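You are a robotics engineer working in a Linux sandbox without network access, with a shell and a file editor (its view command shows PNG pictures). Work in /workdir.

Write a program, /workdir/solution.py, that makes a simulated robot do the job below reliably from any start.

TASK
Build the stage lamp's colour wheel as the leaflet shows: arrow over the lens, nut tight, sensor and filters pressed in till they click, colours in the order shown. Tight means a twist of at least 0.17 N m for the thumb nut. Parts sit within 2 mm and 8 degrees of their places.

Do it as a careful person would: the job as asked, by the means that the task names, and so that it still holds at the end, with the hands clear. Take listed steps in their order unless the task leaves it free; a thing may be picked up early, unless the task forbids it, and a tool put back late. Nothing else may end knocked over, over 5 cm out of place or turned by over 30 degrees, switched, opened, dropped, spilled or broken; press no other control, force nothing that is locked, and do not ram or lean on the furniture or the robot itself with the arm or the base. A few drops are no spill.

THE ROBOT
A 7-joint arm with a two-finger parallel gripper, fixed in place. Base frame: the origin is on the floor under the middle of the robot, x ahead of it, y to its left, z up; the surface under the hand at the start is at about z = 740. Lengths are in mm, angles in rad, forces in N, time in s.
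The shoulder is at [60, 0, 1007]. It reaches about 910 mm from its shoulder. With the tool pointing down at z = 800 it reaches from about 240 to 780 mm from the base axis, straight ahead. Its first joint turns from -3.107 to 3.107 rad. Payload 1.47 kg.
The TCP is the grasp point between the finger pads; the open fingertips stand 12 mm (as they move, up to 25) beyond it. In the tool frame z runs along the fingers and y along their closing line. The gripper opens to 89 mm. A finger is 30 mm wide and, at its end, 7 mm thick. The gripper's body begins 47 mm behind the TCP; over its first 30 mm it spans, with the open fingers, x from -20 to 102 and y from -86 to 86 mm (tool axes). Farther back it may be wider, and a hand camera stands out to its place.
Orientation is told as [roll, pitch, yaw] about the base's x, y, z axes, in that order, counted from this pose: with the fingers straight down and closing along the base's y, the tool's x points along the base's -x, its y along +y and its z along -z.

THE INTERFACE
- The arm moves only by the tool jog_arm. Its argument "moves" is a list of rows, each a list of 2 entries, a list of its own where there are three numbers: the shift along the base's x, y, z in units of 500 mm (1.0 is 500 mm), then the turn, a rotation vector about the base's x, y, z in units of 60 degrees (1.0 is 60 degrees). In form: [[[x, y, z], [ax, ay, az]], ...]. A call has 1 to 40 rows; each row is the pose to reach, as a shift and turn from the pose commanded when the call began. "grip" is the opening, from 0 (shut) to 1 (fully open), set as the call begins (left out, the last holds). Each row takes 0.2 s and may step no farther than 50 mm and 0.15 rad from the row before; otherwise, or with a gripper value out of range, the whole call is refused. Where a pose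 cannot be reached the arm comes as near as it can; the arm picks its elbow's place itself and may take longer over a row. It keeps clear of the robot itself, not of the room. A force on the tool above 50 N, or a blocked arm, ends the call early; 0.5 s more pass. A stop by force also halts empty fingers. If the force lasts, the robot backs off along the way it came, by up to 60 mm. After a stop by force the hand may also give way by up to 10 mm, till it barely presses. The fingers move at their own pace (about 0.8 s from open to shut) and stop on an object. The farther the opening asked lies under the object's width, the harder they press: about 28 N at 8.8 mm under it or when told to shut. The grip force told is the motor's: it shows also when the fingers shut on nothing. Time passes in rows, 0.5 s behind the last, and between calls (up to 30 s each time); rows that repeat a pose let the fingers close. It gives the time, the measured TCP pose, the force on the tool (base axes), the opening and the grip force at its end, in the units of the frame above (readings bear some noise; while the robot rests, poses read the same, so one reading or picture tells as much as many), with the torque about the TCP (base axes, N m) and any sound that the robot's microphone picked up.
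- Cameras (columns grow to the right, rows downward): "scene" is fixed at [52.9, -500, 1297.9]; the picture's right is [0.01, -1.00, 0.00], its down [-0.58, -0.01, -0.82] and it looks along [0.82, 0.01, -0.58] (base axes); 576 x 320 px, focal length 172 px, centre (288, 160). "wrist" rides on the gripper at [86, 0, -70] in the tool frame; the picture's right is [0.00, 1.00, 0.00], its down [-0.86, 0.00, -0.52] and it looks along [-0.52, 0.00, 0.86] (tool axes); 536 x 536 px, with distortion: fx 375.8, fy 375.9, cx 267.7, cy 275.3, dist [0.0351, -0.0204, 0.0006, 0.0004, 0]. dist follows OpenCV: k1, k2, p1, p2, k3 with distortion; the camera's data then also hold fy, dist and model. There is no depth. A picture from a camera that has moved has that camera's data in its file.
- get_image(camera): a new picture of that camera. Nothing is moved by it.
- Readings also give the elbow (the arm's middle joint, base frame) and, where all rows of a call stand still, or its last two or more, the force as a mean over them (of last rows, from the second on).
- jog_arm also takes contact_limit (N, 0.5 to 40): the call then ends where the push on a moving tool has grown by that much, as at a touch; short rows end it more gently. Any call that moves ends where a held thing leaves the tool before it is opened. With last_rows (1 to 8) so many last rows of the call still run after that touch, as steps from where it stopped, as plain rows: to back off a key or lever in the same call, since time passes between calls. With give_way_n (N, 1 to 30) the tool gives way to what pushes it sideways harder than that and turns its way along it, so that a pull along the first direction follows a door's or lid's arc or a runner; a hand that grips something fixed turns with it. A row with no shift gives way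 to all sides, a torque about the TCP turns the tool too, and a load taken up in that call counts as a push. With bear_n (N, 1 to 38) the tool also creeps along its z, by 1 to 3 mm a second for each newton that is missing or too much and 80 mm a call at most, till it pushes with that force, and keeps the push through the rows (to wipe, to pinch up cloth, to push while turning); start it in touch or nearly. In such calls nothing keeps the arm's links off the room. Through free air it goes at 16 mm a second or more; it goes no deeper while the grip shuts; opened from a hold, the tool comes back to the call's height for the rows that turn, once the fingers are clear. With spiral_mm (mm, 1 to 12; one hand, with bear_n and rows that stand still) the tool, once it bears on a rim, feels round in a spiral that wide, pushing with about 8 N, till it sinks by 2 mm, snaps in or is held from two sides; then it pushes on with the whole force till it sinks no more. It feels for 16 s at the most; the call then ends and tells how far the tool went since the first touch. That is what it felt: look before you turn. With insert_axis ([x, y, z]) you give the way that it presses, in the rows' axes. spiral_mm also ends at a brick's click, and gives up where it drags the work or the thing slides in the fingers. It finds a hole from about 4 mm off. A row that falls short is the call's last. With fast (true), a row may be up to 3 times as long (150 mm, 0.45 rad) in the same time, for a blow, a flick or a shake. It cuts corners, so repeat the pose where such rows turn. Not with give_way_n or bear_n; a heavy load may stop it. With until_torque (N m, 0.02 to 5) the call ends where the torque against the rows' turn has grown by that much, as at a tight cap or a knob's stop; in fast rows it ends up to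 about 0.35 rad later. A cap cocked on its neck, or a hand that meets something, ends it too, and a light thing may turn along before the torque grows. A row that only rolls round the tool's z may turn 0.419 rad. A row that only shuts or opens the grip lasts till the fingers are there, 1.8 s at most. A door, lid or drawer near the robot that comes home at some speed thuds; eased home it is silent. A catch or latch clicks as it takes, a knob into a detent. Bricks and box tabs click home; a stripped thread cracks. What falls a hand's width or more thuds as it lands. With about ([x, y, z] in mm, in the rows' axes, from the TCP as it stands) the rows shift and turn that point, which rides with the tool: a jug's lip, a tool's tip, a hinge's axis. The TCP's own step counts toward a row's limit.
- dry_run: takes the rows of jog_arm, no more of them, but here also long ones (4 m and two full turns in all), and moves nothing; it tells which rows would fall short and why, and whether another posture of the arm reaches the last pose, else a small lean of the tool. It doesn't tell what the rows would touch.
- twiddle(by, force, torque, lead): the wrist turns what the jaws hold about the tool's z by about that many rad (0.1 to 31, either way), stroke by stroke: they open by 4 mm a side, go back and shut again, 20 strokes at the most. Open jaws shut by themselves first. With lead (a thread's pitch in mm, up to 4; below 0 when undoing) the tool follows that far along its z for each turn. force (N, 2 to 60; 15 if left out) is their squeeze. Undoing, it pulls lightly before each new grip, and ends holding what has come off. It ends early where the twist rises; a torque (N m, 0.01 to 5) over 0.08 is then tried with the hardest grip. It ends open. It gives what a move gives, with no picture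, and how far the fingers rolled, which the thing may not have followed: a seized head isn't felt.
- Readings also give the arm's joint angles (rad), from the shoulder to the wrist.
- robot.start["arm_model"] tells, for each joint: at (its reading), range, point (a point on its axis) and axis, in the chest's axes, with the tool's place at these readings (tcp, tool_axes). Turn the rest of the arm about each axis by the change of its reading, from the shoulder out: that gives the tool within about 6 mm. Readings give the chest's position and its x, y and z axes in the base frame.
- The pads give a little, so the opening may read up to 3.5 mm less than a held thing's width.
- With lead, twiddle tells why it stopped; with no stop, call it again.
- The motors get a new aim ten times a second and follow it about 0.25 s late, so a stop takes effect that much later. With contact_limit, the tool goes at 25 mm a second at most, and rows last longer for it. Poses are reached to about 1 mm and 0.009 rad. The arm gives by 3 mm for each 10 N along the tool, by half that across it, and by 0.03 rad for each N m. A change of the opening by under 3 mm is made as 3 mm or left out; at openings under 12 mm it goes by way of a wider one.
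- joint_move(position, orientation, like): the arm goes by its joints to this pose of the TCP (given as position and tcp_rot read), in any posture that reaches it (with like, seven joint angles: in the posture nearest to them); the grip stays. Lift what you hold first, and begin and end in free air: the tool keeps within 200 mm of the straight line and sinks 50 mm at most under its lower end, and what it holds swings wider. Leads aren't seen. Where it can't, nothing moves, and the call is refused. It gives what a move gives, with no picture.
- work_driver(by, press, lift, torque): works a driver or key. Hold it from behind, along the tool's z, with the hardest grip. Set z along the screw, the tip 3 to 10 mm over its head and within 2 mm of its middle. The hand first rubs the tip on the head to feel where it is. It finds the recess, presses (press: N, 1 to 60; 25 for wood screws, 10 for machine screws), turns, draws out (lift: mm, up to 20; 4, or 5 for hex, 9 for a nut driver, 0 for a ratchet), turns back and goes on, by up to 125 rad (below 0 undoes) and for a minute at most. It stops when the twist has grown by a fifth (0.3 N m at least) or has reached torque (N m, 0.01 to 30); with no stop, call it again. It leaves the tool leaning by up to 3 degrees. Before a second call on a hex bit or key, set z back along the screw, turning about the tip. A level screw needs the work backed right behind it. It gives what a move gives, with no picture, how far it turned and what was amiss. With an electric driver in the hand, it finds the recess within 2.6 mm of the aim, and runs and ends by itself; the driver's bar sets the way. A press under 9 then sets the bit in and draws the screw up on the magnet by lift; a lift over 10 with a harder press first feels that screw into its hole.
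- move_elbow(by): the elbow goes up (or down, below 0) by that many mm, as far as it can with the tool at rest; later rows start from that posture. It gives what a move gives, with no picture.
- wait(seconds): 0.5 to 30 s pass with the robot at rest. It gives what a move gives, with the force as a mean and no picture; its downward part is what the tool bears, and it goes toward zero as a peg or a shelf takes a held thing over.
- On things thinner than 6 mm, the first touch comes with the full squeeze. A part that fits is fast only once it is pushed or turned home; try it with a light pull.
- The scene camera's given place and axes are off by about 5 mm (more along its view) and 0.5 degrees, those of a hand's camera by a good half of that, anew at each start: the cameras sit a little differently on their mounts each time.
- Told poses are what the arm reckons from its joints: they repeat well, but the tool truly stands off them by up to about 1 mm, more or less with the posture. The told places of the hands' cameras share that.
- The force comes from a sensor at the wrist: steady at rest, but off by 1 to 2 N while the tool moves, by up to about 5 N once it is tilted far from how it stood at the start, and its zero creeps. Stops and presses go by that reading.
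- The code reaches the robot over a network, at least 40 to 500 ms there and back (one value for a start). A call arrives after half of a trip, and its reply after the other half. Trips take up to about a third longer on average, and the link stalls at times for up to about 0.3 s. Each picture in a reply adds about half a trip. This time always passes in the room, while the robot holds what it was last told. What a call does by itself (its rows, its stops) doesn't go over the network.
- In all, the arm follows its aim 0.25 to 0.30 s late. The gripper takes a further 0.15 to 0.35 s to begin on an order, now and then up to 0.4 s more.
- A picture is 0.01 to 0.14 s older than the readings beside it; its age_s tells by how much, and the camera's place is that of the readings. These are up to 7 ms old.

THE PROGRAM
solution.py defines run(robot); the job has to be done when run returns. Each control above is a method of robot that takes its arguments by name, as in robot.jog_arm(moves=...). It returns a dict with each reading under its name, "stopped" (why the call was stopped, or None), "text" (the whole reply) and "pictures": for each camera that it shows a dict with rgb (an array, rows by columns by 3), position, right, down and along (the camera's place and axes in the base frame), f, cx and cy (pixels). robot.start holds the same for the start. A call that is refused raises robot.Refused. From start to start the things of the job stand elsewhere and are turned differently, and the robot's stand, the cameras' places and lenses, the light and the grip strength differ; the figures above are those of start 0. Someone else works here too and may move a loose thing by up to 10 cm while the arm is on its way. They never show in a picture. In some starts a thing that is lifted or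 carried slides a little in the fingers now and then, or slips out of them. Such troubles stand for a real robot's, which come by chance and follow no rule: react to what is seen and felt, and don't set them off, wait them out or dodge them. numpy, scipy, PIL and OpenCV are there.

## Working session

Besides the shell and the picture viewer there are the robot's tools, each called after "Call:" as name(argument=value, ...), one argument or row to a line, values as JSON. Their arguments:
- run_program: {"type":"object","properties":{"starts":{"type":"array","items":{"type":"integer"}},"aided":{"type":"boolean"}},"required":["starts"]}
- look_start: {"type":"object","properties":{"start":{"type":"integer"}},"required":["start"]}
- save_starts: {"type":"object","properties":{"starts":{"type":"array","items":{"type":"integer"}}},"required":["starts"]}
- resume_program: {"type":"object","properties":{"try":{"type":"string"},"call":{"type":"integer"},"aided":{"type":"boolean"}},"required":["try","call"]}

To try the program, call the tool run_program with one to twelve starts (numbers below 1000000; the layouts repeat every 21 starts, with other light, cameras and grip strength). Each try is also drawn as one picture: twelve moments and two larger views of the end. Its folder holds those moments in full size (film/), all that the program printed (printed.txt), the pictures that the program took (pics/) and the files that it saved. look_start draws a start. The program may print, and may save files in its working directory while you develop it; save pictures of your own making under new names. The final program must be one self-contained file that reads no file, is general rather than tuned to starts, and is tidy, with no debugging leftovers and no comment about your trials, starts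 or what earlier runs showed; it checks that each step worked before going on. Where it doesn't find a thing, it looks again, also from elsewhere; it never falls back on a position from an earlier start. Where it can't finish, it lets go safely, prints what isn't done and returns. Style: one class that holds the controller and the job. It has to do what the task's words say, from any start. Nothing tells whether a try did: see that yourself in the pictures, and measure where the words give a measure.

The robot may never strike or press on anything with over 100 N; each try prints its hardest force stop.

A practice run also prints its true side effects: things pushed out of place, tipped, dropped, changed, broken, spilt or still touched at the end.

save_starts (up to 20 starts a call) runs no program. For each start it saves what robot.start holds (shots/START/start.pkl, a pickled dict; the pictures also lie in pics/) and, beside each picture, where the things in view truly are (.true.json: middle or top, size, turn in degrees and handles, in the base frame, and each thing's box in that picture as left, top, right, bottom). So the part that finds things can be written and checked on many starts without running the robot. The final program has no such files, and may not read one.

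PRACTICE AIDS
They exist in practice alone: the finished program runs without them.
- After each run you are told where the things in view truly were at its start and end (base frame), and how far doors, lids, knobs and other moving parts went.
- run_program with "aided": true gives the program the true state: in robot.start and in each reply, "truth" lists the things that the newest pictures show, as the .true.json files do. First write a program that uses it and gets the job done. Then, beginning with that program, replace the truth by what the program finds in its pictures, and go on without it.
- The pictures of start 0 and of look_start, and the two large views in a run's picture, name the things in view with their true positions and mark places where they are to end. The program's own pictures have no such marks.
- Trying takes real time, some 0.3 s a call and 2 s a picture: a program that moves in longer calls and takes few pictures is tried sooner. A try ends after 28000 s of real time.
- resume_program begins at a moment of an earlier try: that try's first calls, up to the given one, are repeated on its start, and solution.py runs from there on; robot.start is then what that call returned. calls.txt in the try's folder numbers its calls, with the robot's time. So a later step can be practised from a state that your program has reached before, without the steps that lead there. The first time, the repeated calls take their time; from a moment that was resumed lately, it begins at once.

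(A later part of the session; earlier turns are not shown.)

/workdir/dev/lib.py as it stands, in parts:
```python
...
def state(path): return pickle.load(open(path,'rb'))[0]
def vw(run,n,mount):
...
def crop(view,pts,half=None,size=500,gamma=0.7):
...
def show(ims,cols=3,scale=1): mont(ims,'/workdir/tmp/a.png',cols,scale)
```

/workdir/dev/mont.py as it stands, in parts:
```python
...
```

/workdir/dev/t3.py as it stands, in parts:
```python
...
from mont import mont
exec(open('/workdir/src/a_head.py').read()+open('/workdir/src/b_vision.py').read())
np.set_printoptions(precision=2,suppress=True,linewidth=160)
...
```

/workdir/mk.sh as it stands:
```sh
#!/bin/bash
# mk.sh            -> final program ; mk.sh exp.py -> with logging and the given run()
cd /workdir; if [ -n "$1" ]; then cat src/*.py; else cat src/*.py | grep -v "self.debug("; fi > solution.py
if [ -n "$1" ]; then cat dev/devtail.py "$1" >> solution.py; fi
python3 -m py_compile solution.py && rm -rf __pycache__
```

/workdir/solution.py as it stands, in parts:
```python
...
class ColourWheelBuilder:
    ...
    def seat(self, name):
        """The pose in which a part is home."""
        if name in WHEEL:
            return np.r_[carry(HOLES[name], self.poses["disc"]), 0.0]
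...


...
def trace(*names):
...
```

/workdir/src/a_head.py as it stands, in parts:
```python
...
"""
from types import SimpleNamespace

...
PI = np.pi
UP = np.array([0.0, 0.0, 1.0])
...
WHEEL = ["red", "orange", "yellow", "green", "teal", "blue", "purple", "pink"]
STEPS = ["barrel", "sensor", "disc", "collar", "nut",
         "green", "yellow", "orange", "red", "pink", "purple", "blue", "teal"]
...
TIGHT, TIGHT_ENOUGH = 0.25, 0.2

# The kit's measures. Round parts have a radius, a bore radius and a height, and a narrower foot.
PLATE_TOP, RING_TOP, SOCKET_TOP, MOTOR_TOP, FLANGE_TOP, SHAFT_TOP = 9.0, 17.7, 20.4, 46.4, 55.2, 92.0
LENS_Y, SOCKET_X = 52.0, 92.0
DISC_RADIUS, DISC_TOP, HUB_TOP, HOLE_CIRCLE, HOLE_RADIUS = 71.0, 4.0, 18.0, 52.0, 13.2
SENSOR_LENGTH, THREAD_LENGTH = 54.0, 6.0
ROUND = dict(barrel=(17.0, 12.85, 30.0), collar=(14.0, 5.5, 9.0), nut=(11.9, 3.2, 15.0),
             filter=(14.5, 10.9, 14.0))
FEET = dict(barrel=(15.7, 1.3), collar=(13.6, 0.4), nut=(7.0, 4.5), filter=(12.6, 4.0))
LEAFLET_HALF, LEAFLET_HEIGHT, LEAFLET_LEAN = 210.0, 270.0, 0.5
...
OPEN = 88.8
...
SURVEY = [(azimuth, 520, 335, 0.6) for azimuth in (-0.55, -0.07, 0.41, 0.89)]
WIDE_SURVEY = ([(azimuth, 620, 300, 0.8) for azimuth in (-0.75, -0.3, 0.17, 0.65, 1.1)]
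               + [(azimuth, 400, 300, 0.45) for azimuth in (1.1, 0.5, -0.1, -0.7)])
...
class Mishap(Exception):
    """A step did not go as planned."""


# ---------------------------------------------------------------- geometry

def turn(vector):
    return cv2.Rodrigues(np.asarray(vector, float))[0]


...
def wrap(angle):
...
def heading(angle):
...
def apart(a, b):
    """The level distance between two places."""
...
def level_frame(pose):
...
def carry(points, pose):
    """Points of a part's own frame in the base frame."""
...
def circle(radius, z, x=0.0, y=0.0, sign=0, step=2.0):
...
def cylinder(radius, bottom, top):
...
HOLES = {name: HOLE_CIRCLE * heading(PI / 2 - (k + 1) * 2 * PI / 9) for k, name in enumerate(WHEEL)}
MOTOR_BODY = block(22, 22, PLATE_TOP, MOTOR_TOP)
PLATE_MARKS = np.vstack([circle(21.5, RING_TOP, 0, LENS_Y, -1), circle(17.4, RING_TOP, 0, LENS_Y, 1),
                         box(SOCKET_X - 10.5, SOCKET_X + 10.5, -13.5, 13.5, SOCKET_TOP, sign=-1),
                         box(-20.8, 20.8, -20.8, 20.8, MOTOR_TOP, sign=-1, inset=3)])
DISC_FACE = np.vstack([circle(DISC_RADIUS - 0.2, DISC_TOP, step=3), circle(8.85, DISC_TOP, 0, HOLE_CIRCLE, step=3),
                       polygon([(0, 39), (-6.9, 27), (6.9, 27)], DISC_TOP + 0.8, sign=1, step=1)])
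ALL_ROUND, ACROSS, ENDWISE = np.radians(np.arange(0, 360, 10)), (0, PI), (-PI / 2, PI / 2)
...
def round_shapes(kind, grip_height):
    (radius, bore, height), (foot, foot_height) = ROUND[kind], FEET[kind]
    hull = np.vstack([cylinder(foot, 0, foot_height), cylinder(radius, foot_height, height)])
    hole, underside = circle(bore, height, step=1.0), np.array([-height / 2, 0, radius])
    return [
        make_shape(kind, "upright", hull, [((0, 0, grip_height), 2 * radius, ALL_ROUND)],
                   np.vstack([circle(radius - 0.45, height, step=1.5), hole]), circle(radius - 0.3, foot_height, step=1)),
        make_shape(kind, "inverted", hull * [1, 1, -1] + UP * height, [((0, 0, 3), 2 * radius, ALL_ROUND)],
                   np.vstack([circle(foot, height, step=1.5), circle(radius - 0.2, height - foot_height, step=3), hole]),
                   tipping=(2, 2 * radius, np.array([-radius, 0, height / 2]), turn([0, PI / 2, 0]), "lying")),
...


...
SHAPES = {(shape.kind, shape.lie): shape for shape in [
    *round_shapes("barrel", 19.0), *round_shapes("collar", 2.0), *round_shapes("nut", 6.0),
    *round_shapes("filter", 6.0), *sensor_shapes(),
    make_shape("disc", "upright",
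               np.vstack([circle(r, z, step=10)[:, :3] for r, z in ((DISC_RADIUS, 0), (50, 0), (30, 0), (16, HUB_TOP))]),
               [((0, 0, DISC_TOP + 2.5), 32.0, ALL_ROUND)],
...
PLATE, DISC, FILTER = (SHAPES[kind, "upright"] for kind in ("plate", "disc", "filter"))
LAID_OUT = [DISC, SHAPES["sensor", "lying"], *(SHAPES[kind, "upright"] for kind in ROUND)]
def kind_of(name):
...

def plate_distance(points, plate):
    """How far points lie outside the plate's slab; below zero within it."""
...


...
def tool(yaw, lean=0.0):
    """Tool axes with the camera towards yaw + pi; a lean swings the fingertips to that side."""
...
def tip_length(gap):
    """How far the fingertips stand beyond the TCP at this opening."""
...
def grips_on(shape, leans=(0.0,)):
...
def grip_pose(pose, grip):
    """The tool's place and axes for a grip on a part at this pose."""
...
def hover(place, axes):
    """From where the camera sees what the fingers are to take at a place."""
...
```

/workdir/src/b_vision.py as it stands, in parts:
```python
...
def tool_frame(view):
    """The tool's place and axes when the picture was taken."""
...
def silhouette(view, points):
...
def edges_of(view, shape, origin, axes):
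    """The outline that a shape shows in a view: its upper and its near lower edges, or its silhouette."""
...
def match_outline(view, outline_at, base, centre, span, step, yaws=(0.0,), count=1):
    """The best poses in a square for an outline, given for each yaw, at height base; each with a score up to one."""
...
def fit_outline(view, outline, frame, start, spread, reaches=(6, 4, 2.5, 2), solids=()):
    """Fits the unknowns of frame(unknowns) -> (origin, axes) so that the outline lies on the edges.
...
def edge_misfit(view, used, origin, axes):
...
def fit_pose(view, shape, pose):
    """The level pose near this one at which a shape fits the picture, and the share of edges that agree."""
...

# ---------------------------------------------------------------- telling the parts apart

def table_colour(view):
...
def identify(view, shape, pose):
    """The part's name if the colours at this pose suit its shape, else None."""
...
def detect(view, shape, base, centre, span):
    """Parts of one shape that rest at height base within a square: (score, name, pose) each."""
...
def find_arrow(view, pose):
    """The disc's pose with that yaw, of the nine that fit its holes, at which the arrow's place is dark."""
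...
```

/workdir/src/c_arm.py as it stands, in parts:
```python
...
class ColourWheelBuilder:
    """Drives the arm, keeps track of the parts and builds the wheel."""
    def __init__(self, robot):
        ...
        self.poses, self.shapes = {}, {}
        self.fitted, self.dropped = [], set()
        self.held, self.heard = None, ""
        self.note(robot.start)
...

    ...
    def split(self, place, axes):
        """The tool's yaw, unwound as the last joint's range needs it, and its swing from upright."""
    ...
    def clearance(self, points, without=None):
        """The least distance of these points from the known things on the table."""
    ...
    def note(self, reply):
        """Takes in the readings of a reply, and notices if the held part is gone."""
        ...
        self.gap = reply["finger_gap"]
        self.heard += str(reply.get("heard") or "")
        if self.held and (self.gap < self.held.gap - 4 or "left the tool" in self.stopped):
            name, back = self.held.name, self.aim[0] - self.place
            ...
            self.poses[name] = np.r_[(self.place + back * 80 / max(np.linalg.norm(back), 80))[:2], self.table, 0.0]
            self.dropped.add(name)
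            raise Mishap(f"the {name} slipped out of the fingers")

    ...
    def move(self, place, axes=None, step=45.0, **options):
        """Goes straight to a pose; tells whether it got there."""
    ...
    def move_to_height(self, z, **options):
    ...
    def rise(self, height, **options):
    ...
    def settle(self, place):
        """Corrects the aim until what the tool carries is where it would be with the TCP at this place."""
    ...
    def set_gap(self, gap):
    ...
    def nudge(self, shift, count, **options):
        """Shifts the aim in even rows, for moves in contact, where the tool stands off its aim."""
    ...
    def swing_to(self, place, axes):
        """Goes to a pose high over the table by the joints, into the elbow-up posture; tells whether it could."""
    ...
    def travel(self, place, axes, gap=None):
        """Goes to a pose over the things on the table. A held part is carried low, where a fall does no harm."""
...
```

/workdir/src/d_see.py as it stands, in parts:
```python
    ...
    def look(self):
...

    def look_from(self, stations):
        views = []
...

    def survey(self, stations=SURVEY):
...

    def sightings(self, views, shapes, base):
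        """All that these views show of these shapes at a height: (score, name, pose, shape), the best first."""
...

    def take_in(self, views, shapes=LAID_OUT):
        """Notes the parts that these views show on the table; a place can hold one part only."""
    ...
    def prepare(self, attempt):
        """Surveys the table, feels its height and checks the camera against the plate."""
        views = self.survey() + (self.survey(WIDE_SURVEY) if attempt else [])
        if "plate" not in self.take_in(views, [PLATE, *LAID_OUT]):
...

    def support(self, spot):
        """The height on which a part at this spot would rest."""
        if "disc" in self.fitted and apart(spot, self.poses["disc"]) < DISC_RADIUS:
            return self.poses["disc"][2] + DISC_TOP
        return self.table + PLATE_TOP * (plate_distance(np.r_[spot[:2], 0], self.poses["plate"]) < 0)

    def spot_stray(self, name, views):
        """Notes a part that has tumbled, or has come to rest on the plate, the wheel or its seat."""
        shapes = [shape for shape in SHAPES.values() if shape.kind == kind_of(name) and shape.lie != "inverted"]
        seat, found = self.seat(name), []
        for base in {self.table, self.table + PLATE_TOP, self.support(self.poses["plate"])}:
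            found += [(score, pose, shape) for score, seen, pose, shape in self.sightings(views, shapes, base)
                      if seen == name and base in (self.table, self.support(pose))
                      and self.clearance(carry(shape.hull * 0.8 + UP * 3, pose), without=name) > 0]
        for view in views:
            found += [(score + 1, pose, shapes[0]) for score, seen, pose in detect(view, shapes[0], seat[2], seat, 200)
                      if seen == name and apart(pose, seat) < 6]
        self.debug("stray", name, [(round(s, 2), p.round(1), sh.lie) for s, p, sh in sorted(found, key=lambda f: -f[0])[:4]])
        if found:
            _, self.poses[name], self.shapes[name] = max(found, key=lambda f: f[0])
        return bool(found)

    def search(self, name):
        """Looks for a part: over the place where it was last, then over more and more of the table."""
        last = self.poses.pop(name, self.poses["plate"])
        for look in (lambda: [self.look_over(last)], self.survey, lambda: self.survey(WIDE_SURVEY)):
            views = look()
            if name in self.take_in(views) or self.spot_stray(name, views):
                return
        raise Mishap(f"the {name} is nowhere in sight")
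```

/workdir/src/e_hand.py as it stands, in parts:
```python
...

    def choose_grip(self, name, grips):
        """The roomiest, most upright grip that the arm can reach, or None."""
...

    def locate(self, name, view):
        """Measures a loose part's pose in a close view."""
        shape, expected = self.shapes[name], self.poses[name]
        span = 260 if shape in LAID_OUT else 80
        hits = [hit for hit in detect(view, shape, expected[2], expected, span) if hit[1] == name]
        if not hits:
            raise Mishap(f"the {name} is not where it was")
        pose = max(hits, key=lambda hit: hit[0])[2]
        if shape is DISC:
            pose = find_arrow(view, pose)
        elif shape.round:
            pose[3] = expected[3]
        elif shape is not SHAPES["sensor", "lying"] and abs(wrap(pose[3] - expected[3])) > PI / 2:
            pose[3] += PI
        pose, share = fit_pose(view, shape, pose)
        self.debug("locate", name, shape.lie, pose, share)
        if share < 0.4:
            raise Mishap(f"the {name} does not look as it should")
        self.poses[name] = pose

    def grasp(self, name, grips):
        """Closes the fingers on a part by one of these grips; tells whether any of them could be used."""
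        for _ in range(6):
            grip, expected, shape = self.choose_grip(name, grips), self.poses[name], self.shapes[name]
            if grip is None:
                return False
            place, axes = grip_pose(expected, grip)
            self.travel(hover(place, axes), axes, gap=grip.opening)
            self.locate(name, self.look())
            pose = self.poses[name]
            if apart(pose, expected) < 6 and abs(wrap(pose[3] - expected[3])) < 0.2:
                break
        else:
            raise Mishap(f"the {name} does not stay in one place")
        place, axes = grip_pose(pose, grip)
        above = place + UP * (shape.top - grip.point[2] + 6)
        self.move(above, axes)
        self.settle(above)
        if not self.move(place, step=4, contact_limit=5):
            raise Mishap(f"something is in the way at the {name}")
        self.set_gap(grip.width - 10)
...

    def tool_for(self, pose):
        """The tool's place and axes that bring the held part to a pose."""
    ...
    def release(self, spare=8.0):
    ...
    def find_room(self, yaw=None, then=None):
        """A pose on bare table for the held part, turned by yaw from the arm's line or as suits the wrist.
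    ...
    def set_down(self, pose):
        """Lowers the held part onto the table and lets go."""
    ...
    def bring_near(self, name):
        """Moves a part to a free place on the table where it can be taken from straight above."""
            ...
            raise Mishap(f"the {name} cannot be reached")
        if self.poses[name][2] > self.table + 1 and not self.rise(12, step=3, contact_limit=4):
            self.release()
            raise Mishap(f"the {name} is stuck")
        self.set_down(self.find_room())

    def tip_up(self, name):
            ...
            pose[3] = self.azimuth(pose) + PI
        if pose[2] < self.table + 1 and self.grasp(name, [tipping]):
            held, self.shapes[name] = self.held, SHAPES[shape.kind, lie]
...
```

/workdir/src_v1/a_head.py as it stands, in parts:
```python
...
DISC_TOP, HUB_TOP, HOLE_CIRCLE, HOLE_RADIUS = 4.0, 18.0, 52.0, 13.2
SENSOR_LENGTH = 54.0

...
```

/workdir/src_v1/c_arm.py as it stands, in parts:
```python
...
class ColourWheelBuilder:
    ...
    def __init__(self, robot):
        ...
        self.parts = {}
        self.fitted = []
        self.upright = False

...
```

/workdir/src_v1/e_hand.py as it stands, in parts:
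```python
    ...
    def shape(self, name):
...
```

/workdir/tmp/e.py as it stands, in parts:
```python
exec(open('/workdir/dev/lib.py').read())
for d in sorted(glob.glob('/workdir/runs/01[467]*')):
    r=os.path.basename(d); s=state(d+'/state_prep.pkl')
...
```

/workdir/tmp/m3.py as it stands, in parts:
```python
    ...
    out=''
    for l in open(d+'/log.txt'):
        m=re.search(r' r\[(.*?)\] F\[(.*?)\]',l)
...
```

```bash
cd /workdir && cat > tmp/v.py <<'E'
exec(open('/workdir/dev/lib.py').read())
r='018_start7'; s=state(f'/workdir/runs/{r}/state_prep.pkl'); ims=[]
for n in (121,124,126):
    v=vw(r,n,s['mount']); sh=SHAPES['filter','inverted']; p,_=fit_pose(v,sh,np.array([370,360,740.3,0.])); ims.append(crop(v,carry(sh.outline[::2,:3],p),size=330,gamma=0.6))
v=vw(r,103,s['mount']); sh=SHAPES['filter','lying']; p,_=fit_pose(v,sh,np.array([389,380,740.3,0.84])); ims.append(crop(v,carry(sh.hull,p),size=330))
show(ims,4,1)
E
python3 tmp/v.py
```

```text
(no output)
```

View /workdir/tmp/a.png

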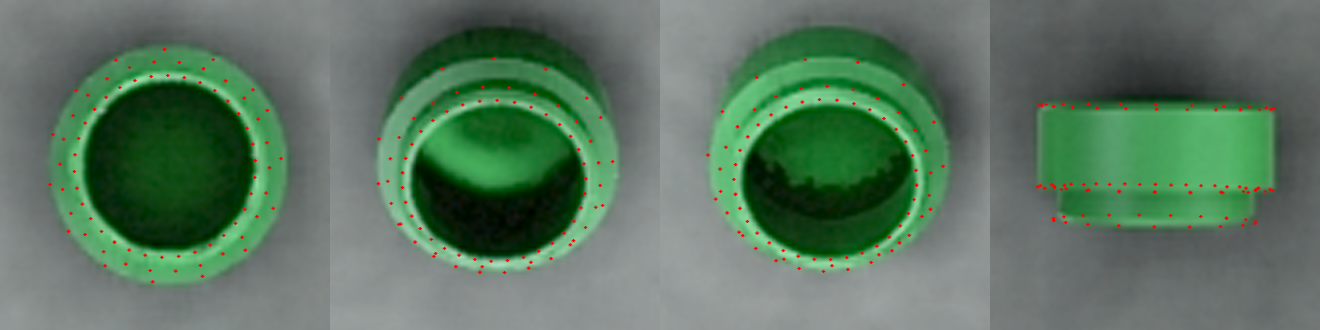

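```bash
cd /workdir && python3 - <<'E'
p='src/a_head.py'; s=open(p).read()
s=s.replace("FEET = dict(barrel=(15.7, 1.3), collar=(13.6, 0.4), nut=(7.0, 4.5), filter=(12.6, 4.0))","FEET = dict(barrel=(15.7, 12.85, 1.3), collar=(13.6, 5.5, 0.4), nut=(7.0, 3.2, 4.5), filter=(11.8, 10.0, 4.0))")
s=s.replace("Round parts have a radius, a bore radius and a height, and a narrower foot.","Round parts, and their narrower feet, have a radius, a bore radius and a height.")
s=s.replace("(foot, foot_height) = ROUND","(foot, foot_bore, foot_height) = ROUND")
s=s.replace("    hole, underside = circle(bore, height, step=1.0), np.array([-height / 2, 0, radius])\n","    underside = np.array([-height / 2, 0, radius])\n")
s=s.replace("np.vstack([circle(radius - 0.45, height, step=1.5), hole]), circle(radius - 0.3, foot_height, step=1)),","np.vstack([circle(radius - 0.45, height, step=1.5), circle(bore, height, step=1)]),\n                   circle(radius - 0.3, foot_height, step=1)),")
s=s.replace("circle(radius - 0.2, height - foot_height, step=3), hole]),","circle(foot_bore, height, step=1),\n                              circle(radius - 0.1, height - foot_height, step=2)]),")
open(p,'w').write(s)
E
cat > tmp/v.py <<'E'
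exec(open('/workdir/dev/lib.py').read())
def qual(v,shape,p):
    o=shape.outline if shape.round else edges_of(v,shape,*level_frame(p))
    p,share,used=fit_outline(v,o,level_frame,p,[5,5,1e-3,1e-3 if shape.round else 0.2])
    e=edge_misfit(v,used,*level_frame(p)); return np.array([np.exp(-0.5*(e/0.6)**2).sum()/len(o),share])
res={}
for d in sorted(glob.glob('/workdir/runs/01[467]*')):
    r=os.path.basename(d); s=state(d+'/state_prep.pkl')
    for l in open(d+'/log.txt'):
        if ' locate ' in l and kind_of(l.split()[3]) in ('barrel','nut','filter'):
            k=kind_of(l.split()[3]); n=int(l.split()[0][1:]); p=np.array([float(x) for x in l[l.index('[')+1:l.index(']')].split()]); v=vw(r,n,s['mount'])
            res.setdefault(k,[]).append(qual(v,SHAPES[k,'upright'],p)-qual(v,SHAPES[k,'inverted'],p))
for k,a in res.items(): print(k,len(a),np.sort(a,axis=0)[:6].T)
r='018_start7'; s=state(f'/workdir/runs/{r}/state_prep.pkl')
for k,p,ns in (('barrel',[510,-100],(82,85,87)),('filter',[370,360],(121,124,126))):
    for n in ns:
        v=vw(r,n,s['mount']); p4=np.r_[p,740.3,0]; print(k,n,qual(v,SHAPES[k,'upright'],p4)-qual(v,SHAPES[k,'inverted'],p4))
for k,p,ns in (('filter',[390,380,740.3,0.84],(103,106,108,110)),('nut',[371,279,740.3,0.76],(141,144,146,148))):
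    for n in ns:
        v=vw(r,n,s['mount']); sh=SHAPES[k,'lying']; print(k,n,qual(v,sh,np.array(p))-qual(v,sh,np.array(p)+[0,0,0,PI]))
E
python3 tmp/v.py
```

```text
barrel 20 [[0.02 0.13 0.15 0.16 0.18 0.21]
 [0.21 0.21 0.21 0.21 0.22 0.22]]
nut 14 [[0.3  0.37 0.42 0.45 0.45 0.48]
 [0.45 0.48 0.48 0.5  0.51 0.51]]
filter 85 [[0.15 0.2  0.22 0.23 0.25 0.26]
 [0.2  0.22 0.23 0.24 0.26 0.28]]
barrel 82 [-0.15 -0.08]
barrel 85 [-0.14 -0.16]
barrel 87 [-0.18 -0.19]
filter 121 [-0.22 -0.25]
filter 124 [-0.1 -0.3]
filter 126 [-0.14 -0.13]
filter 103 [0.1  0.11]
filter 106 [0.17 0.16]
filter 108 [0.06 0.12]
filter 110 [0.03 0.11]
nut 141 [0.13 0.12]
nut 144 [0.5  0.54]
nut 146 [0.22 0.21]
nut 148 [0.49 0.51]
```

```bash
cd /workdir && python3 - <<'E'
p='src/a_head.py'; s=open(p).read()
s=s.replace('from types import SimpleNamespace','from contextlib import suppress\nfrom types import SimpleNamespace')
s=s.replace('''    """A step did not go as planned."""
''','''    """A step did not go as planned."""


class Outdated(Exception):
    """A part rests otherwise than was thought when its grip was chosen."""
''')
s=s.replace("SENSOR_LENGTH, THREAD_LENGTH = 54.0, 6.0","SENSOR_LENGTH = 54.0")
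s=s.replace('''def plate_distance''','''def lookalikes(shape):
    """The shape, and those that can be mistaken for it from afar."""
    lies = next((pair for pair in (("upright", "inverted"), ("lying", "on edge")) if shape.lie in pair))
    return [shape] if shape.kind == "collar" else [SHAPES[shape.kind, lie] for lie in lies if (shape.kind, lie) in SHAPES]


def plate_distance''')
open(p,'w').write(s)

p='src/b_vision.py'; s=open(p).read()
s=s.replace('''# ---------------------------------------------------------------- telling the parts apart
''','''def fit_propped_disc(view, pose):
    """The same for a disc that lies aslant on other things; its height is that of its higher side near the hub."""
    def frame(v):
        return v[:3], turn([v[4], v[5], 0]) @ turn(UP * v[3])

    values, share, _ = fit_outline(view, DISC.outline, frame, np.r_[pose, 0, 0], [8, 8, 8, 0.2, 0.1, 0.1],
                                   (14, 10, 8, 6, 4, 2.5, 2))
    return values[:4] + [0, 0, 30 * np.hypot(*values[4:]), 0], share


# ---------------------------------------------------------------- telling the parts apart
''')
open(p,'w').write(s)

p='src/c_arm.py'; s=open(p).read()
s=s.replace("self.fitted, self.dropped = [], set()\n        self.held, self.heard = None, \"\"","self.fitted = []\n        self.held, self.clicked = None, False")
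s=s.replace('''        self.heard += str(reply.get("heard") or "")\n''','''        self.clicked = self.clicked or "snap" in str(reply.get("heard"))\n''')
s=s.replace("            self.dropped.add(name)\n","")
open(p,'w').write(s)

p='src/d_see.py'; s=open(p).read()
a=s.index('    def support(self')
s=s[:a]+'''    def support(self, spot):
        """The height on which a part at this spot would rest."""
        if "disc" in self.fitted and apart(spot, self.poses["plate"]) < DISC_RADIUS:
            return self.table + FLANGE_TOP + DISC_TOP
        return self.table + PLATE_TOP * (plate_distance(np.r_[spot[:2], 0], self.poses["plate"]) < 0)

    def traces_of(self, name, views):
        """Where these views may show a part, tumbled or not, on the table, the plate, the wheel or its seat."""
        shapes = [shape for shape in SHAPES.values() if shape.kind == kind_of(name)]
        seat, found = self.seat(name), []
        for base in {self.table, self.table + PLATE_TOP, self.support(self.poses["plate"])}:
            for score, seen, pose, shape in self.sightings(views, shapes, base):
                if seen == name and (shape is DISC or base in (self.table, self.support(pose))
                                     and self.clearance(carry(shape.hull * 0.7 + UP * 3, pose), without=name) > 0):
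                    found.append((score, pose, shape))
        for view in views:
            for score, seen, pose in detect(view, shapes[0], seat[2], seat, 200):
                if seen == name and apart(pose, seat) < 6 and not (name == "disc" and score < 0.55):
                    found.append((score + 0.1, find_arrow(view, pose) if name == "disc" else pose, shapes[0]))
        self.debug("traces", name, [(round(s, 2), p.round(1), sh.lie) for s, p, sh in sorted(found, key=lambda f: -f[0])[:4]])
        return found

    def search(self, name, thoroughness):
        """Looks for a part: over the place where it was last, then over more and more of the table."""
        last, found = self.poses.get(name, self.poses["plate"]), []
        for count, stations in enumerate([[self.station_over(last)], SURVEY, WIDE_SURVEY]):
            views = self.survey(stations)
            self.take_in(views)
            self.poses.pop(name, None)
            found += self.traces_of(name, views)
            if found and count >= thoroughness:
                break
        if not found:
            raise Mishap(f"the {name} is nowhere in sight")
        _, self.poses[name], self.shapes[name] = max(found, key=lambda f: f[0])
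'''
a=s.index('    def look_from'); b=s.index('    def sightings')
s=s[:a]+'''    def survey(self, stations):
        """Views from these stations, beginning at the nearer end."""
        views = []
        for azimuth, radius, height, lean in stations[::-1] if self.azimuth(self.place) > 0.2 else stations:
            place = np.r_[self.shoulder[:2], self.table + height] + radius * heading(azimuth)
            axes = tool(azimuth + PI, lean)
            if views or min(self.place[2], place[2]) < self.table + 290 or not self.swing_to(place, axes):
                self.travel(place, axes, gap=OPEN)
            views.append(self.look())
        return views

    def station_over(self, spot):
        """From where the camera looks straight down on a spot."""
        return self.azimuth(spot), np.clip(apart(spot, self.shoulder) - 35, 400, 660), 215, 0.6

'''+s[b:]
s=s.replace("views = self.survey() + (self.survey(WIDE_SURVEY) if attempt else [])","views = self.survey(SURVEY) + (self.survey(WIDE_SURVEY) if attempt else [])")
open(p,'w').write(s)

p='src/e_hand.py'; s=open(p).read()
a=s.index('    def locate'); b=s.index('        place, axes = grip_pose(pose, grip)')
s=s[:a]+'''    def locate(self, name, view):
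        """Measures in a close view where and how a loose part rests."""
        expected, fits = self.poses[name], []
        for shape in lookalikes(self.shapes[name]):
            span, reach = (260, 130) if shape in LAID_OUT else (80, 25)
            hits = [(score, pose) for score, seen, pose in detect(view, shape, expected[2], expected, span)
                    if seen == name and apart(pose, expected) < reach]
            if not hits:
                continue
            pose = max(hits, key=lambda hit: hit[0])[1]
            if shape is DISC:
                starts = [find_arrow(view, pose)]
            elif shape.round:
                starts = [np.r_[pose[:3], expected[3]]]
            else:
                starts = [start for start in (pose, pose + [0, 0, 0, PI]) if identify(view, shape, start)]
            for start in starts:
                pose, share = fit_pose(view, shape, start)
                if shape is DISC and (share < 0.7 or self.table + 1 < pose[2] < self.table + 40):
                    pose, share = max((pose, share + 0.08), fit_propped_disc(view, start), key=lambda fit: fit[1])
                as_expected = shape is self.shapes[name] and abs(wrap(pose[3] - expected[3])) < PI / 2
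                fits.append((share + 0.07 * as_expected, pose, shape))
        self.debug("locate", name, [(round(s, 2), p.round(2), sh.lie) for s, p, sh in sorted(fits, key=lambda f: -f[0])[:2]])
        if not any(share > 0.45 for share, _, _ in fits):
            raise Mishap(f"the {name} is not where it was")
        _, self.poses[name], self.shapes[name] = max(fits, key=lambda fit: fit[0])

    def grasp(self, name, grips):
        """Closes the fingers on a part by one of these grips; tells whether any of them could be used."""
        grip, expected, shape = self.choose_grip(name, grips), self.poses[name], self.shapes[name]
        if grip is None:
            return False
        place, axes = grip_pose(expected, grip)
        self.travel(hover(place, axes), axes, gap=grip.opening)
        self.locate(name, self.look())
        pose = self.poses[name]
        if (self.shapes[name] is not shape or np.linalg.norm(pose[:3] - expected[:3]) > 6
                or abs(wrap(pose[3] - expected[3])) > 0.2):
            raise Outdated
'''+s[b:]
s=s.replace('''        if self.poses[name][2] > self.table + 1 and not self.rise(12, step=3, contact_limit=4):
            self.release()
            raise Mishap(f"the {name} is stuck")
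''','''        if not self.on_table(name):
            if not self.rise(12, step=3, contact_limit=4):
                self.clicked = self.is_seated(name)
                self.release()
                raise Mishap(f"the {name} is fast where it is")
            # It may hang askew.
            self.held.hull = np.vstack([self.held.hull, self.held.hull - UP * 14])
''')
s=s.replace("if pose[2] < self.table + 1 and self.grasp","if self.on_table(name) and self.grasp")
s=s.replace('''    def choose_grip''','''    def on_table(self, name):
        return self.poses[name][2] < self.table + 1

    def choose_grip''')
open(p,'w').write(s)
E
cat > src/f_job.py <<'E'

    # ------------------------------------------------------------ the job

    def seat(self, name):
        """The pose in which a part is home."""
        plate = self.poses["plate"]
        point = HOLES[name] + UP * FLANGE_TOP if name in WHEEL else dict(
            barrel=(0, LENS_Y, PLATE_TOP), sensor=(SOCKET_X, 0, PLATE_TOP), disc=(0, 0, FLANGE_TOP),
            collar=(0, 0, FLANGE_TOP + HUB_TOP), nut=(0, 0, FLANGE_TOP + HUB_TOP + ROUND["collar"][2]))[name]
        return np.r_[carry(point, plate), plate[3]]

    def is_seated(self, name):
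        pose, seat, shape = self.poses[name], self.seat(name), self.shapes[name]
        askew = 0 if shape.round else wrap(2 * (pose[3] - seat[3])) / 2 if name == "sensor" else wrap(pose[3] - seat[3])
        return shape.lie == "upright" and np.linalg.norm(pose[:3] - seat[:3]) < 2.2 and abs(askew) < np.radians(6)

    def final_yaw(self, name, grip):
        """The tool's yaw at the seat, or None where the wrist cannot turn that far."""
        seat = self.seat(name)
        middle = self.azimuth(seat) + PI
        if name in ("sensor", "disc"):
            yaws = [seat[3] + grip.yaw]
        elif name in WHEEL:
            yaws = seat[3] + np.arctan2(HOLES[name][1], HOLES[name][0]) + np.array(ENDWISE)
        elif name == "barrel":
            yaws = seat[3] + np.array(ENDWISE)
        else:
            yaws = [middle]
        yaw = min(yaws, key=lambda y: abs(wrap(y - middle)))
        return yaw if abs(wrap(yaw - middle)) < 2.3 else None

    def seat_tool(self, name):
        """The tool's pose with the held part at its seat."""
        seat, grip = self.seat(name), self.held.grip
        if self.shapes[name].round:
            seat[3] = self.final_yaw(name, grip) - grip.yaw
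        return self.tool_for(seat)

    def wheel_outline(self):
        """The mounted disc as it looks now (rim, empty holes, filters), and the solids that hide parts of it."""
        outline = [DISC_FACE] + [FILTER.outline[::2] + [x, y, 0, 0, 0, 0, 0] if name in self.fitted
                                 else circle(HOLE_RADIUS, DISC_TOP, x, y, sign=1, step=3)
                                 for name, (x, y, _) in HOLES.items()]
        tall = HUB_TOP + sum(ROUND[name][2] for name in ("collar", "nut") if name in self.fitted)
        solids = [FILTER.hull + HOLES[name] for name in WHEEL if name in self.fitted]
        return np.vstack(outline), solids + [cylinder(16, DISC_TOP, tall)]

    def track_plate(self, view):
        """Measures the plate by its own marks, or by the disc once that is mounted. Gives how far it had moved."""
        mounted = "disc" in self.fitted
        outline, solids = self.wheel_outline() if mounted else (PLATE_MARKS, [MOTOR_BODY])
        raised, spread = np.array([0, 0, FLANGE_TOP * mounted, 0]), [5, 5, 1e-3, 0.2]
        known = self.poses["plate"] + raised
        pose, share, _ = fit_outline(view, outline, level_frame, known, spread, solids=solids)
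        if share < 0.45:
            _, pose = match_outline(view, lambda yaw: outline, known[2], known, 480, 2.0,
                                    known[3] + np.radians(np.arange(-60, 61, 3)))[0]
            pose, share, _ = fit_outline(view, outline, level_frame, find_arrow(view, pose) if mounted else pose,
                                         spread, solids=solids)
        self.debug("base", pose, round(share, 2))
        if share < 0.45:
            raise Mishap("the motor plate is not where it was")
        self.poses["plate"] = pose - raised
        self.poses.update({name: self.seat(name) for name in self.fitted})
        return apart(pose, known)

    def fit_held(self, view, start, shift, tilt, reaches):
        """How the held part shows against where it is thought to be, as a shift (mm) and a turn (1/100 rad)."""
        held, shape, (place, axes) = self.held, self.shapes[self.held.name], tool_frame(view)
        if shape is not DISC:
            view = SimpleNamespace(**{**vars(view), "clear": np.ones_like(view.clear)})

        def frame(v):
            return place + axes @ (held.origin + v[:3]), axes @ turn(v[3:] / 100) @ held.axes

        spread = [*shift, 0.1 * tilt, tilt, 1e-3 if shape.round else 2.0]
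        return fit_outline(view, edges_of(view, shape, *frame(start)), frame, start, spread, reaches)[:2]

    def memorise_held(self):
        """Notes how the part looks in the fingers before it is lifted."""
        held = self.held
        held.looks, held.share = self.fit_held(self.look(), np.zeros(6), (1.5, 1, 0.7), 0.3, (8, 5, 3, 2))
        self.debug("reference", held.looks, round(held.share, 2))
        if held.share < 0.5 or np.abs(held.looks[:3]).max() > 3.5:
            self.release()
            raise Mishap(f"the {held.name} is gripped off its middle")

    def measure_slide(self, view):
        """Measures how far the part has slid in the fingers, and blanks it out of the view."""
        held, (place, axes) = self.held, tool_frame(view)
        looks, share = self.fit_held(view, held.looks, (1, 1, 1e-3), 1e-3, (4, 2.5, 2))
        self.debug("in hand", (looks - held.looks)[:2], round(share, 2))
        if share < 0.85 * held.share or np.abs(looks - held.looks)[:2].max() > 0.8:
            fits = [self.fit_held(view, held.looks + [x, 0, z, 0, 0, 0], (2, 1, 2), 5, (10, 6, 4, 2.5, 2))
                    for x, z in ((0, 0), (4, 0), (-4, 0), (0, 4), (8, 0), (-8, 0), (0, 8))]
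            looks, best = max(fits, key=lambda fit: fit[1])
            slide = (looks - held.looks) * (best > share + 0.12 or np.linalg.norm((looks - held.looks)[:3]) > 2)
            self.debug("SLID", looks - held.looks, round(best, 2), slide.any())
            held.origin, held.axes = held.origin + slide[:3], turn(slide[3:] / 100) @ held.axes
            if best < 0.5 or abs(slide[0]) > 3.5 or abs(slide[4]) > 6 or slide[2] < -1.5:
                raise Mishap(f"the {held.name} sits askew in the fingers")
        view.clear &= 1 - silhouette(view, (held.hull @ held.axes.T + held.origin) @ axes.T + place)

    def fetch(self, name, leave_seated):
        """Gets the fingers round an upright part from straight above, on the table or at its seat."""
        for _ in range(16):
            shape = self.shapes[name]
            grips = [grip for grip in grips_on(shape) if self.final_yaw(name, grip) is not None]
            with suppress(Outdated):
                if shape.tipping:
                    self.tip_up(name)
                elif (self.on_table(name) or leave_seated and self.is_seated(name)) and self.grasp(name, grips):
                    return
                else:
                    self.bring_near(name)
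        raise Mishap(f"the {name} cannot be taken from above")

    def insert(self, name):
        """Lowers the held part onto its seat."""
        seat = self.seat(name)[2] - self.table
        on_shaft = name in ("disc", "collar", "nut")
        entry = SHAFT_TOP if on_shaft else dict(barrel=RING_TOP, sensor=SOCKET_TOP).get(name, FLANGE_TOP + DISC_TOP)
        over, near = UP * ((150 if on_shaft else 112) - seat), UP * (entry + 6 - seat)
        # The nut comes to rest on its thread, and the sensor and the filters on their catches.
        short = 7.0 if name == "nut" else 2.4 if name == "sensor" or name in WHEEL else 1.5
        self.memorise_held()
        for _ in range(3):
            place, axes = self.seat_tool(name)
            self.travel(place + over - axes[:, 0] * (95 if name == "disc" else 10), axes)
            view = self.look()
            self.measure_slide(view)
            if self.track_plate(view) > 8:
                continue
            place, axes = self.seat_tool(name)
            self.move(place + over, axes)
            self.move(place + near)
            self.settle(place + near)
            for limit, enough in ((3, short - 0.5), (6, short)):
                self.move_to_height(place[2] - 3, step=1.5, contact_limit=limit)
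                self.debug("touch", name, self.place - place)
                if self.place[2] - place[2] <= enough:
                    return
            self.nudge([0, 0, 0], 5, bear_n=6, spiral_mm=3)
            self.move(self.place, axes)
            self.debug("spiral", self.place - place, self.stopped)
            if self.place[2] - place[2] <= short:
                return
            self.move(place + over)
        raise Mishap(f"the {name} does not go into its place")

    def press(self, name):
        """Presses a part from above, harder and harder, until it clicks."""
        top = self.seat(name)[:3] + UP * self.shapes[name].top
        gap = 13 if name in WHEEL else 0
        above = top + UP * (tip_length(gap) + 7)
        self.move_to_height(above[2])
        self.set_gap(gap)
        self.settle(above)
        self.move(above - UP * 10, step=1.5, contact_limit=3)
        proud = self.place[2] - tip_length(self.gap) - top[2]
        idle, inward, leant, force = self.force, -heading(self.azimuth(top)), np.zeros(3), 0
        while self.stopped and proud < 4.5 and not self.clicked and force < 38 or 0 < force < 38 and not self.clicked:
            # The arm's give would push the fingers outwards as the force grows.
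            shift = 1.3 * inward + 0.2 * (self.force - idle) * [1, 1, 0]
            force, leant = min(force + 6.5, 38), leant + shift
            self.nudge(shift, 5, bear_n=force)
        if force and not self.clicked:
            self.nudge(-3 * UP, 3)
        self.debug("press", name, force, round(proud, 1), self.clicked, leant, self.force)
        self.nudge(UP * 0.6 * force - leant, 3)
        self.rise(12)
        if not self.clicked:
            raise Mishap(f"the {name} did not click")

    def withstands(self, torque):
        """Turns the nut on with the hardest grip; tells whether the twist rose to this torque."""
        self.set_gap(0)
        rows = [[[0, 0, 0], [0, 0, -0.0175 * k * 3 / PI]] for k in range(1, 31)]
        self.note(self.robot.jog_arm(moves=rows, until_torque=torque))
        self.aim = (self.place, self.axes)
        risen = "torque" in self.stopped
        self.set_gap(36)
        return risen

    def tighten(self):
        """Runs the nut down its thread and tightens it."""
        self.held, rolled = None, 0.0
        while rolled < 70:
            self.note(self.robot.twiddle(by=20 if rolled < 40 else 6, force=15, torque=TIGHT, lead=1.0))
            self.aim = (self.place, self.axes)
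            rolled += max(self.reply["fingers rolled"], 5.0)
            if (self.stopped or rolled > 40) and (self.withstands(TIGHT) or self.withstands(TIGHT_ENOUGH)):
                return
        raise Mishap("the nut does not get tight")

    def check(self, name):
        """Looks whether a part sits in its place."""
        shape = self.shapes[name]
        self.move_to_height(self.table + (175 if name in ("disc", "collar", "nut") else 150))
        self.set_gap(70)
        view = self.look()
        if name != "disc":
            with suppress(Mishap):
                self.track_plate(view)
        seat = self.seat(name)
        self.poses[name], share = fit_pose(view, shape, find_arrow(view, seat) if name == "disc" else seat)
        self.debug("check", name, self.poses[name] - seat, round(share, 2), identify(view, shape, self.poses[name]))
        if share < 0.45 or not self.is_seated(name):
            raise Mishap(f"the {name} is not seen in its place")

    def fit(self, name, attempt):
        """One step of the leaflet. After a mishap, a part at its seat is by turns finished there or taken out."""
        if attempt or name not in self.poses:
            self.search(name, thoroughness=(attempt - 1) // 2)
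        self.fetch(name, leave_seated=attempt % 2 == 1 or self.clicked)
        if not self.is_seated(name):
            self.insert(name)
        self.poses[name] = self.seat(name)
        if name == "nut":
            self.tighten()
        else:
            self.release(3.0 if name in WHEEL else 6.0)
        if (name == "sensor" or name in WHEEL) and not self.clicked:
            self.press(name)
        self.check(name)
        self.fitted.append(name)

    def inspect(self):
        """Looks at the finished wheel from above, and gives the filters that do not show in their holes."""
        view = self.survey([self.station_over(self.poses["plate"])])[0]
        self.track_plate(view)
        return [name for name in WHEEL if identify(view, FILTER, self.seat(name)) != name]

    def let_go(self):
        """Puts down what is held, opens the fingers and lifts the hand clear."""
        if self.held:
            with suppress(Mishap):
                self.set_down(self.find_room())
        if self.held:
            with suppress(Mishap):
                self.move_to_height(self.table, step=3, contact_limit=3)
        self.release(4.0)
        self.move_to_height(max(self.aim[0][2], self.table + 150))

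    def persist(self, step, *arguments):
        """Tries a step until it works; tells whether it did."""
        self.clicked = False
        for attempt in range(7):
            try:
                step(*arguments, attempt)
                return True
            except (Mishap, self.robot.Refused) as trouble:
                self.debug("MISHAP", trouble)
                print(f"Trouble: {trouble}.")
                self.let_go()
        return False

    def build(self):
        if not (self.persist(self.prepare) and all(self.persist(self.fit, name) for name in STEPS)):
            print("Not done:", ", ".join(name for name in STEPS if name not in self.fitted))
            return
        try:
            amiss = self.inspect()
            print("Not seen in their holes: " + ", ".join(amiss) if amiss else "The colour wheel is built.")
        except Mishap as trouble:
            print(f"All parts are fitted, but at the last look {trouble}.")
E
python3 - <<'E'
p='/workdir/src/f_job.py'; s=open(p).read()
s=s.replace('''        proud = self.place[2] - tip_length(self.gap) - top[2]
        idle,''','''        proud = self.place[2] - tip_length(self.gap) - top[2]
        if not self.stopped or proud > 4.5:
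            raise Mishap(f"the {name} is not felt in its place")
        idle,''').replace("while self.stopped and proud < 4.5 and not self.clicked and force < 38 or 0 < force < 38 and not self.clicked:","while not self.clicked and force < 38:").replace("if force and not self.clicked:","if not self.clicked:")
open(p,'w').write(s)
E
cat > dev/full.py <<'E'
trace('fit','bring_near','set_down','tip_up','search')
def run(robot):
    start(robot).build()
E
./mk.sh dev/full.py; python3 -m pyflakes solution.py 2>&1 | head; cat > tmp/off.py <<'E'
exec(open('/workdir/dev/lib.py').read())
import time
def builder(r,tag):
    s=state(f'/workdir/runs/{r}/state_{tag}.pkl'); b=ColourWheelBuilder.__new__(ColourWheelBuilder); b.__dict__.update(s)
    if 'parts' in s:
        b.poses=s['parts']; b.shapes={n:SHAPES[kind_of(n),'lying' if n=='sensor' and n not in b.fitted else 'upright'] for n in b.poses}
    else: b.shapes={k:SHAPES[v] for k,v in b.shapes.items()}
    return b
if __name__=='__main__':
  for r,tag,name,ns in (('017_start5','prep','barrel',(30,32,34,36)),('017_start11','barrel','sensor',(96,100,102))):
    b=builder(r,tag); b.poses.pop(name)
    for n in ns:
        t=time.time(); b.traces_of(name,[vw(r,n,b.mount)]); print(n,round(time.time()-t,1))
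E
python3 tmp/off.py | sed 's/np.float64//g; s/array//g'
```

```text
python3.13: No module named pyflakes
traces barrel [((0.77), ([558.5, 239.8, 739.7,   2.5]), 'lying'), ((0.76), ([558.5, 242.3, 739.7,   2.6]), 'lying'), ((0.55), ([551. , 229.3, 739.7,   2.5]), 'lying')]
30 2.2
traces barrel []
32 2.9
traces barrel [((0.87), ([556.7, 242.2, 739.7,   5.8]), 'lying'), ((0.87), ([557.2, 242.2, 739.7,   5.8]), 'lying')]
34 3.1
traces barrel []
36 3.4
traces sensor [((0.93), ([605.2,  39.2, 749.2,   0. ]), 'upright'), ((0.9), ([605.2,  36.7, 749.2,   0. ]), 'upright')]
96 3.6
traces sensor [((0.92), ([604.9,  39.9, 749.2,   0. ]), 'upright'), ((0.92), ([605.9,  39.9, 749.2,   0. ]), 'upright'), ((0.63), ([899.4,   2.4, 740.2,   1.6]), 'upright'), ((0.62), ([899.9,   2.4, 740.2,   1.6]), 'upright')]
100 4.9
traces sensor [((0.64), ([604.6,  37.3, 749.2,   0. ]), 'upright'), ((0.64), ([605.1,  38.8, 749.2,   0.1]), 'upright'), ((0.64), ([605.1,  37.8, 749.2,   0.1]), 'upright')]
102 4.7
```

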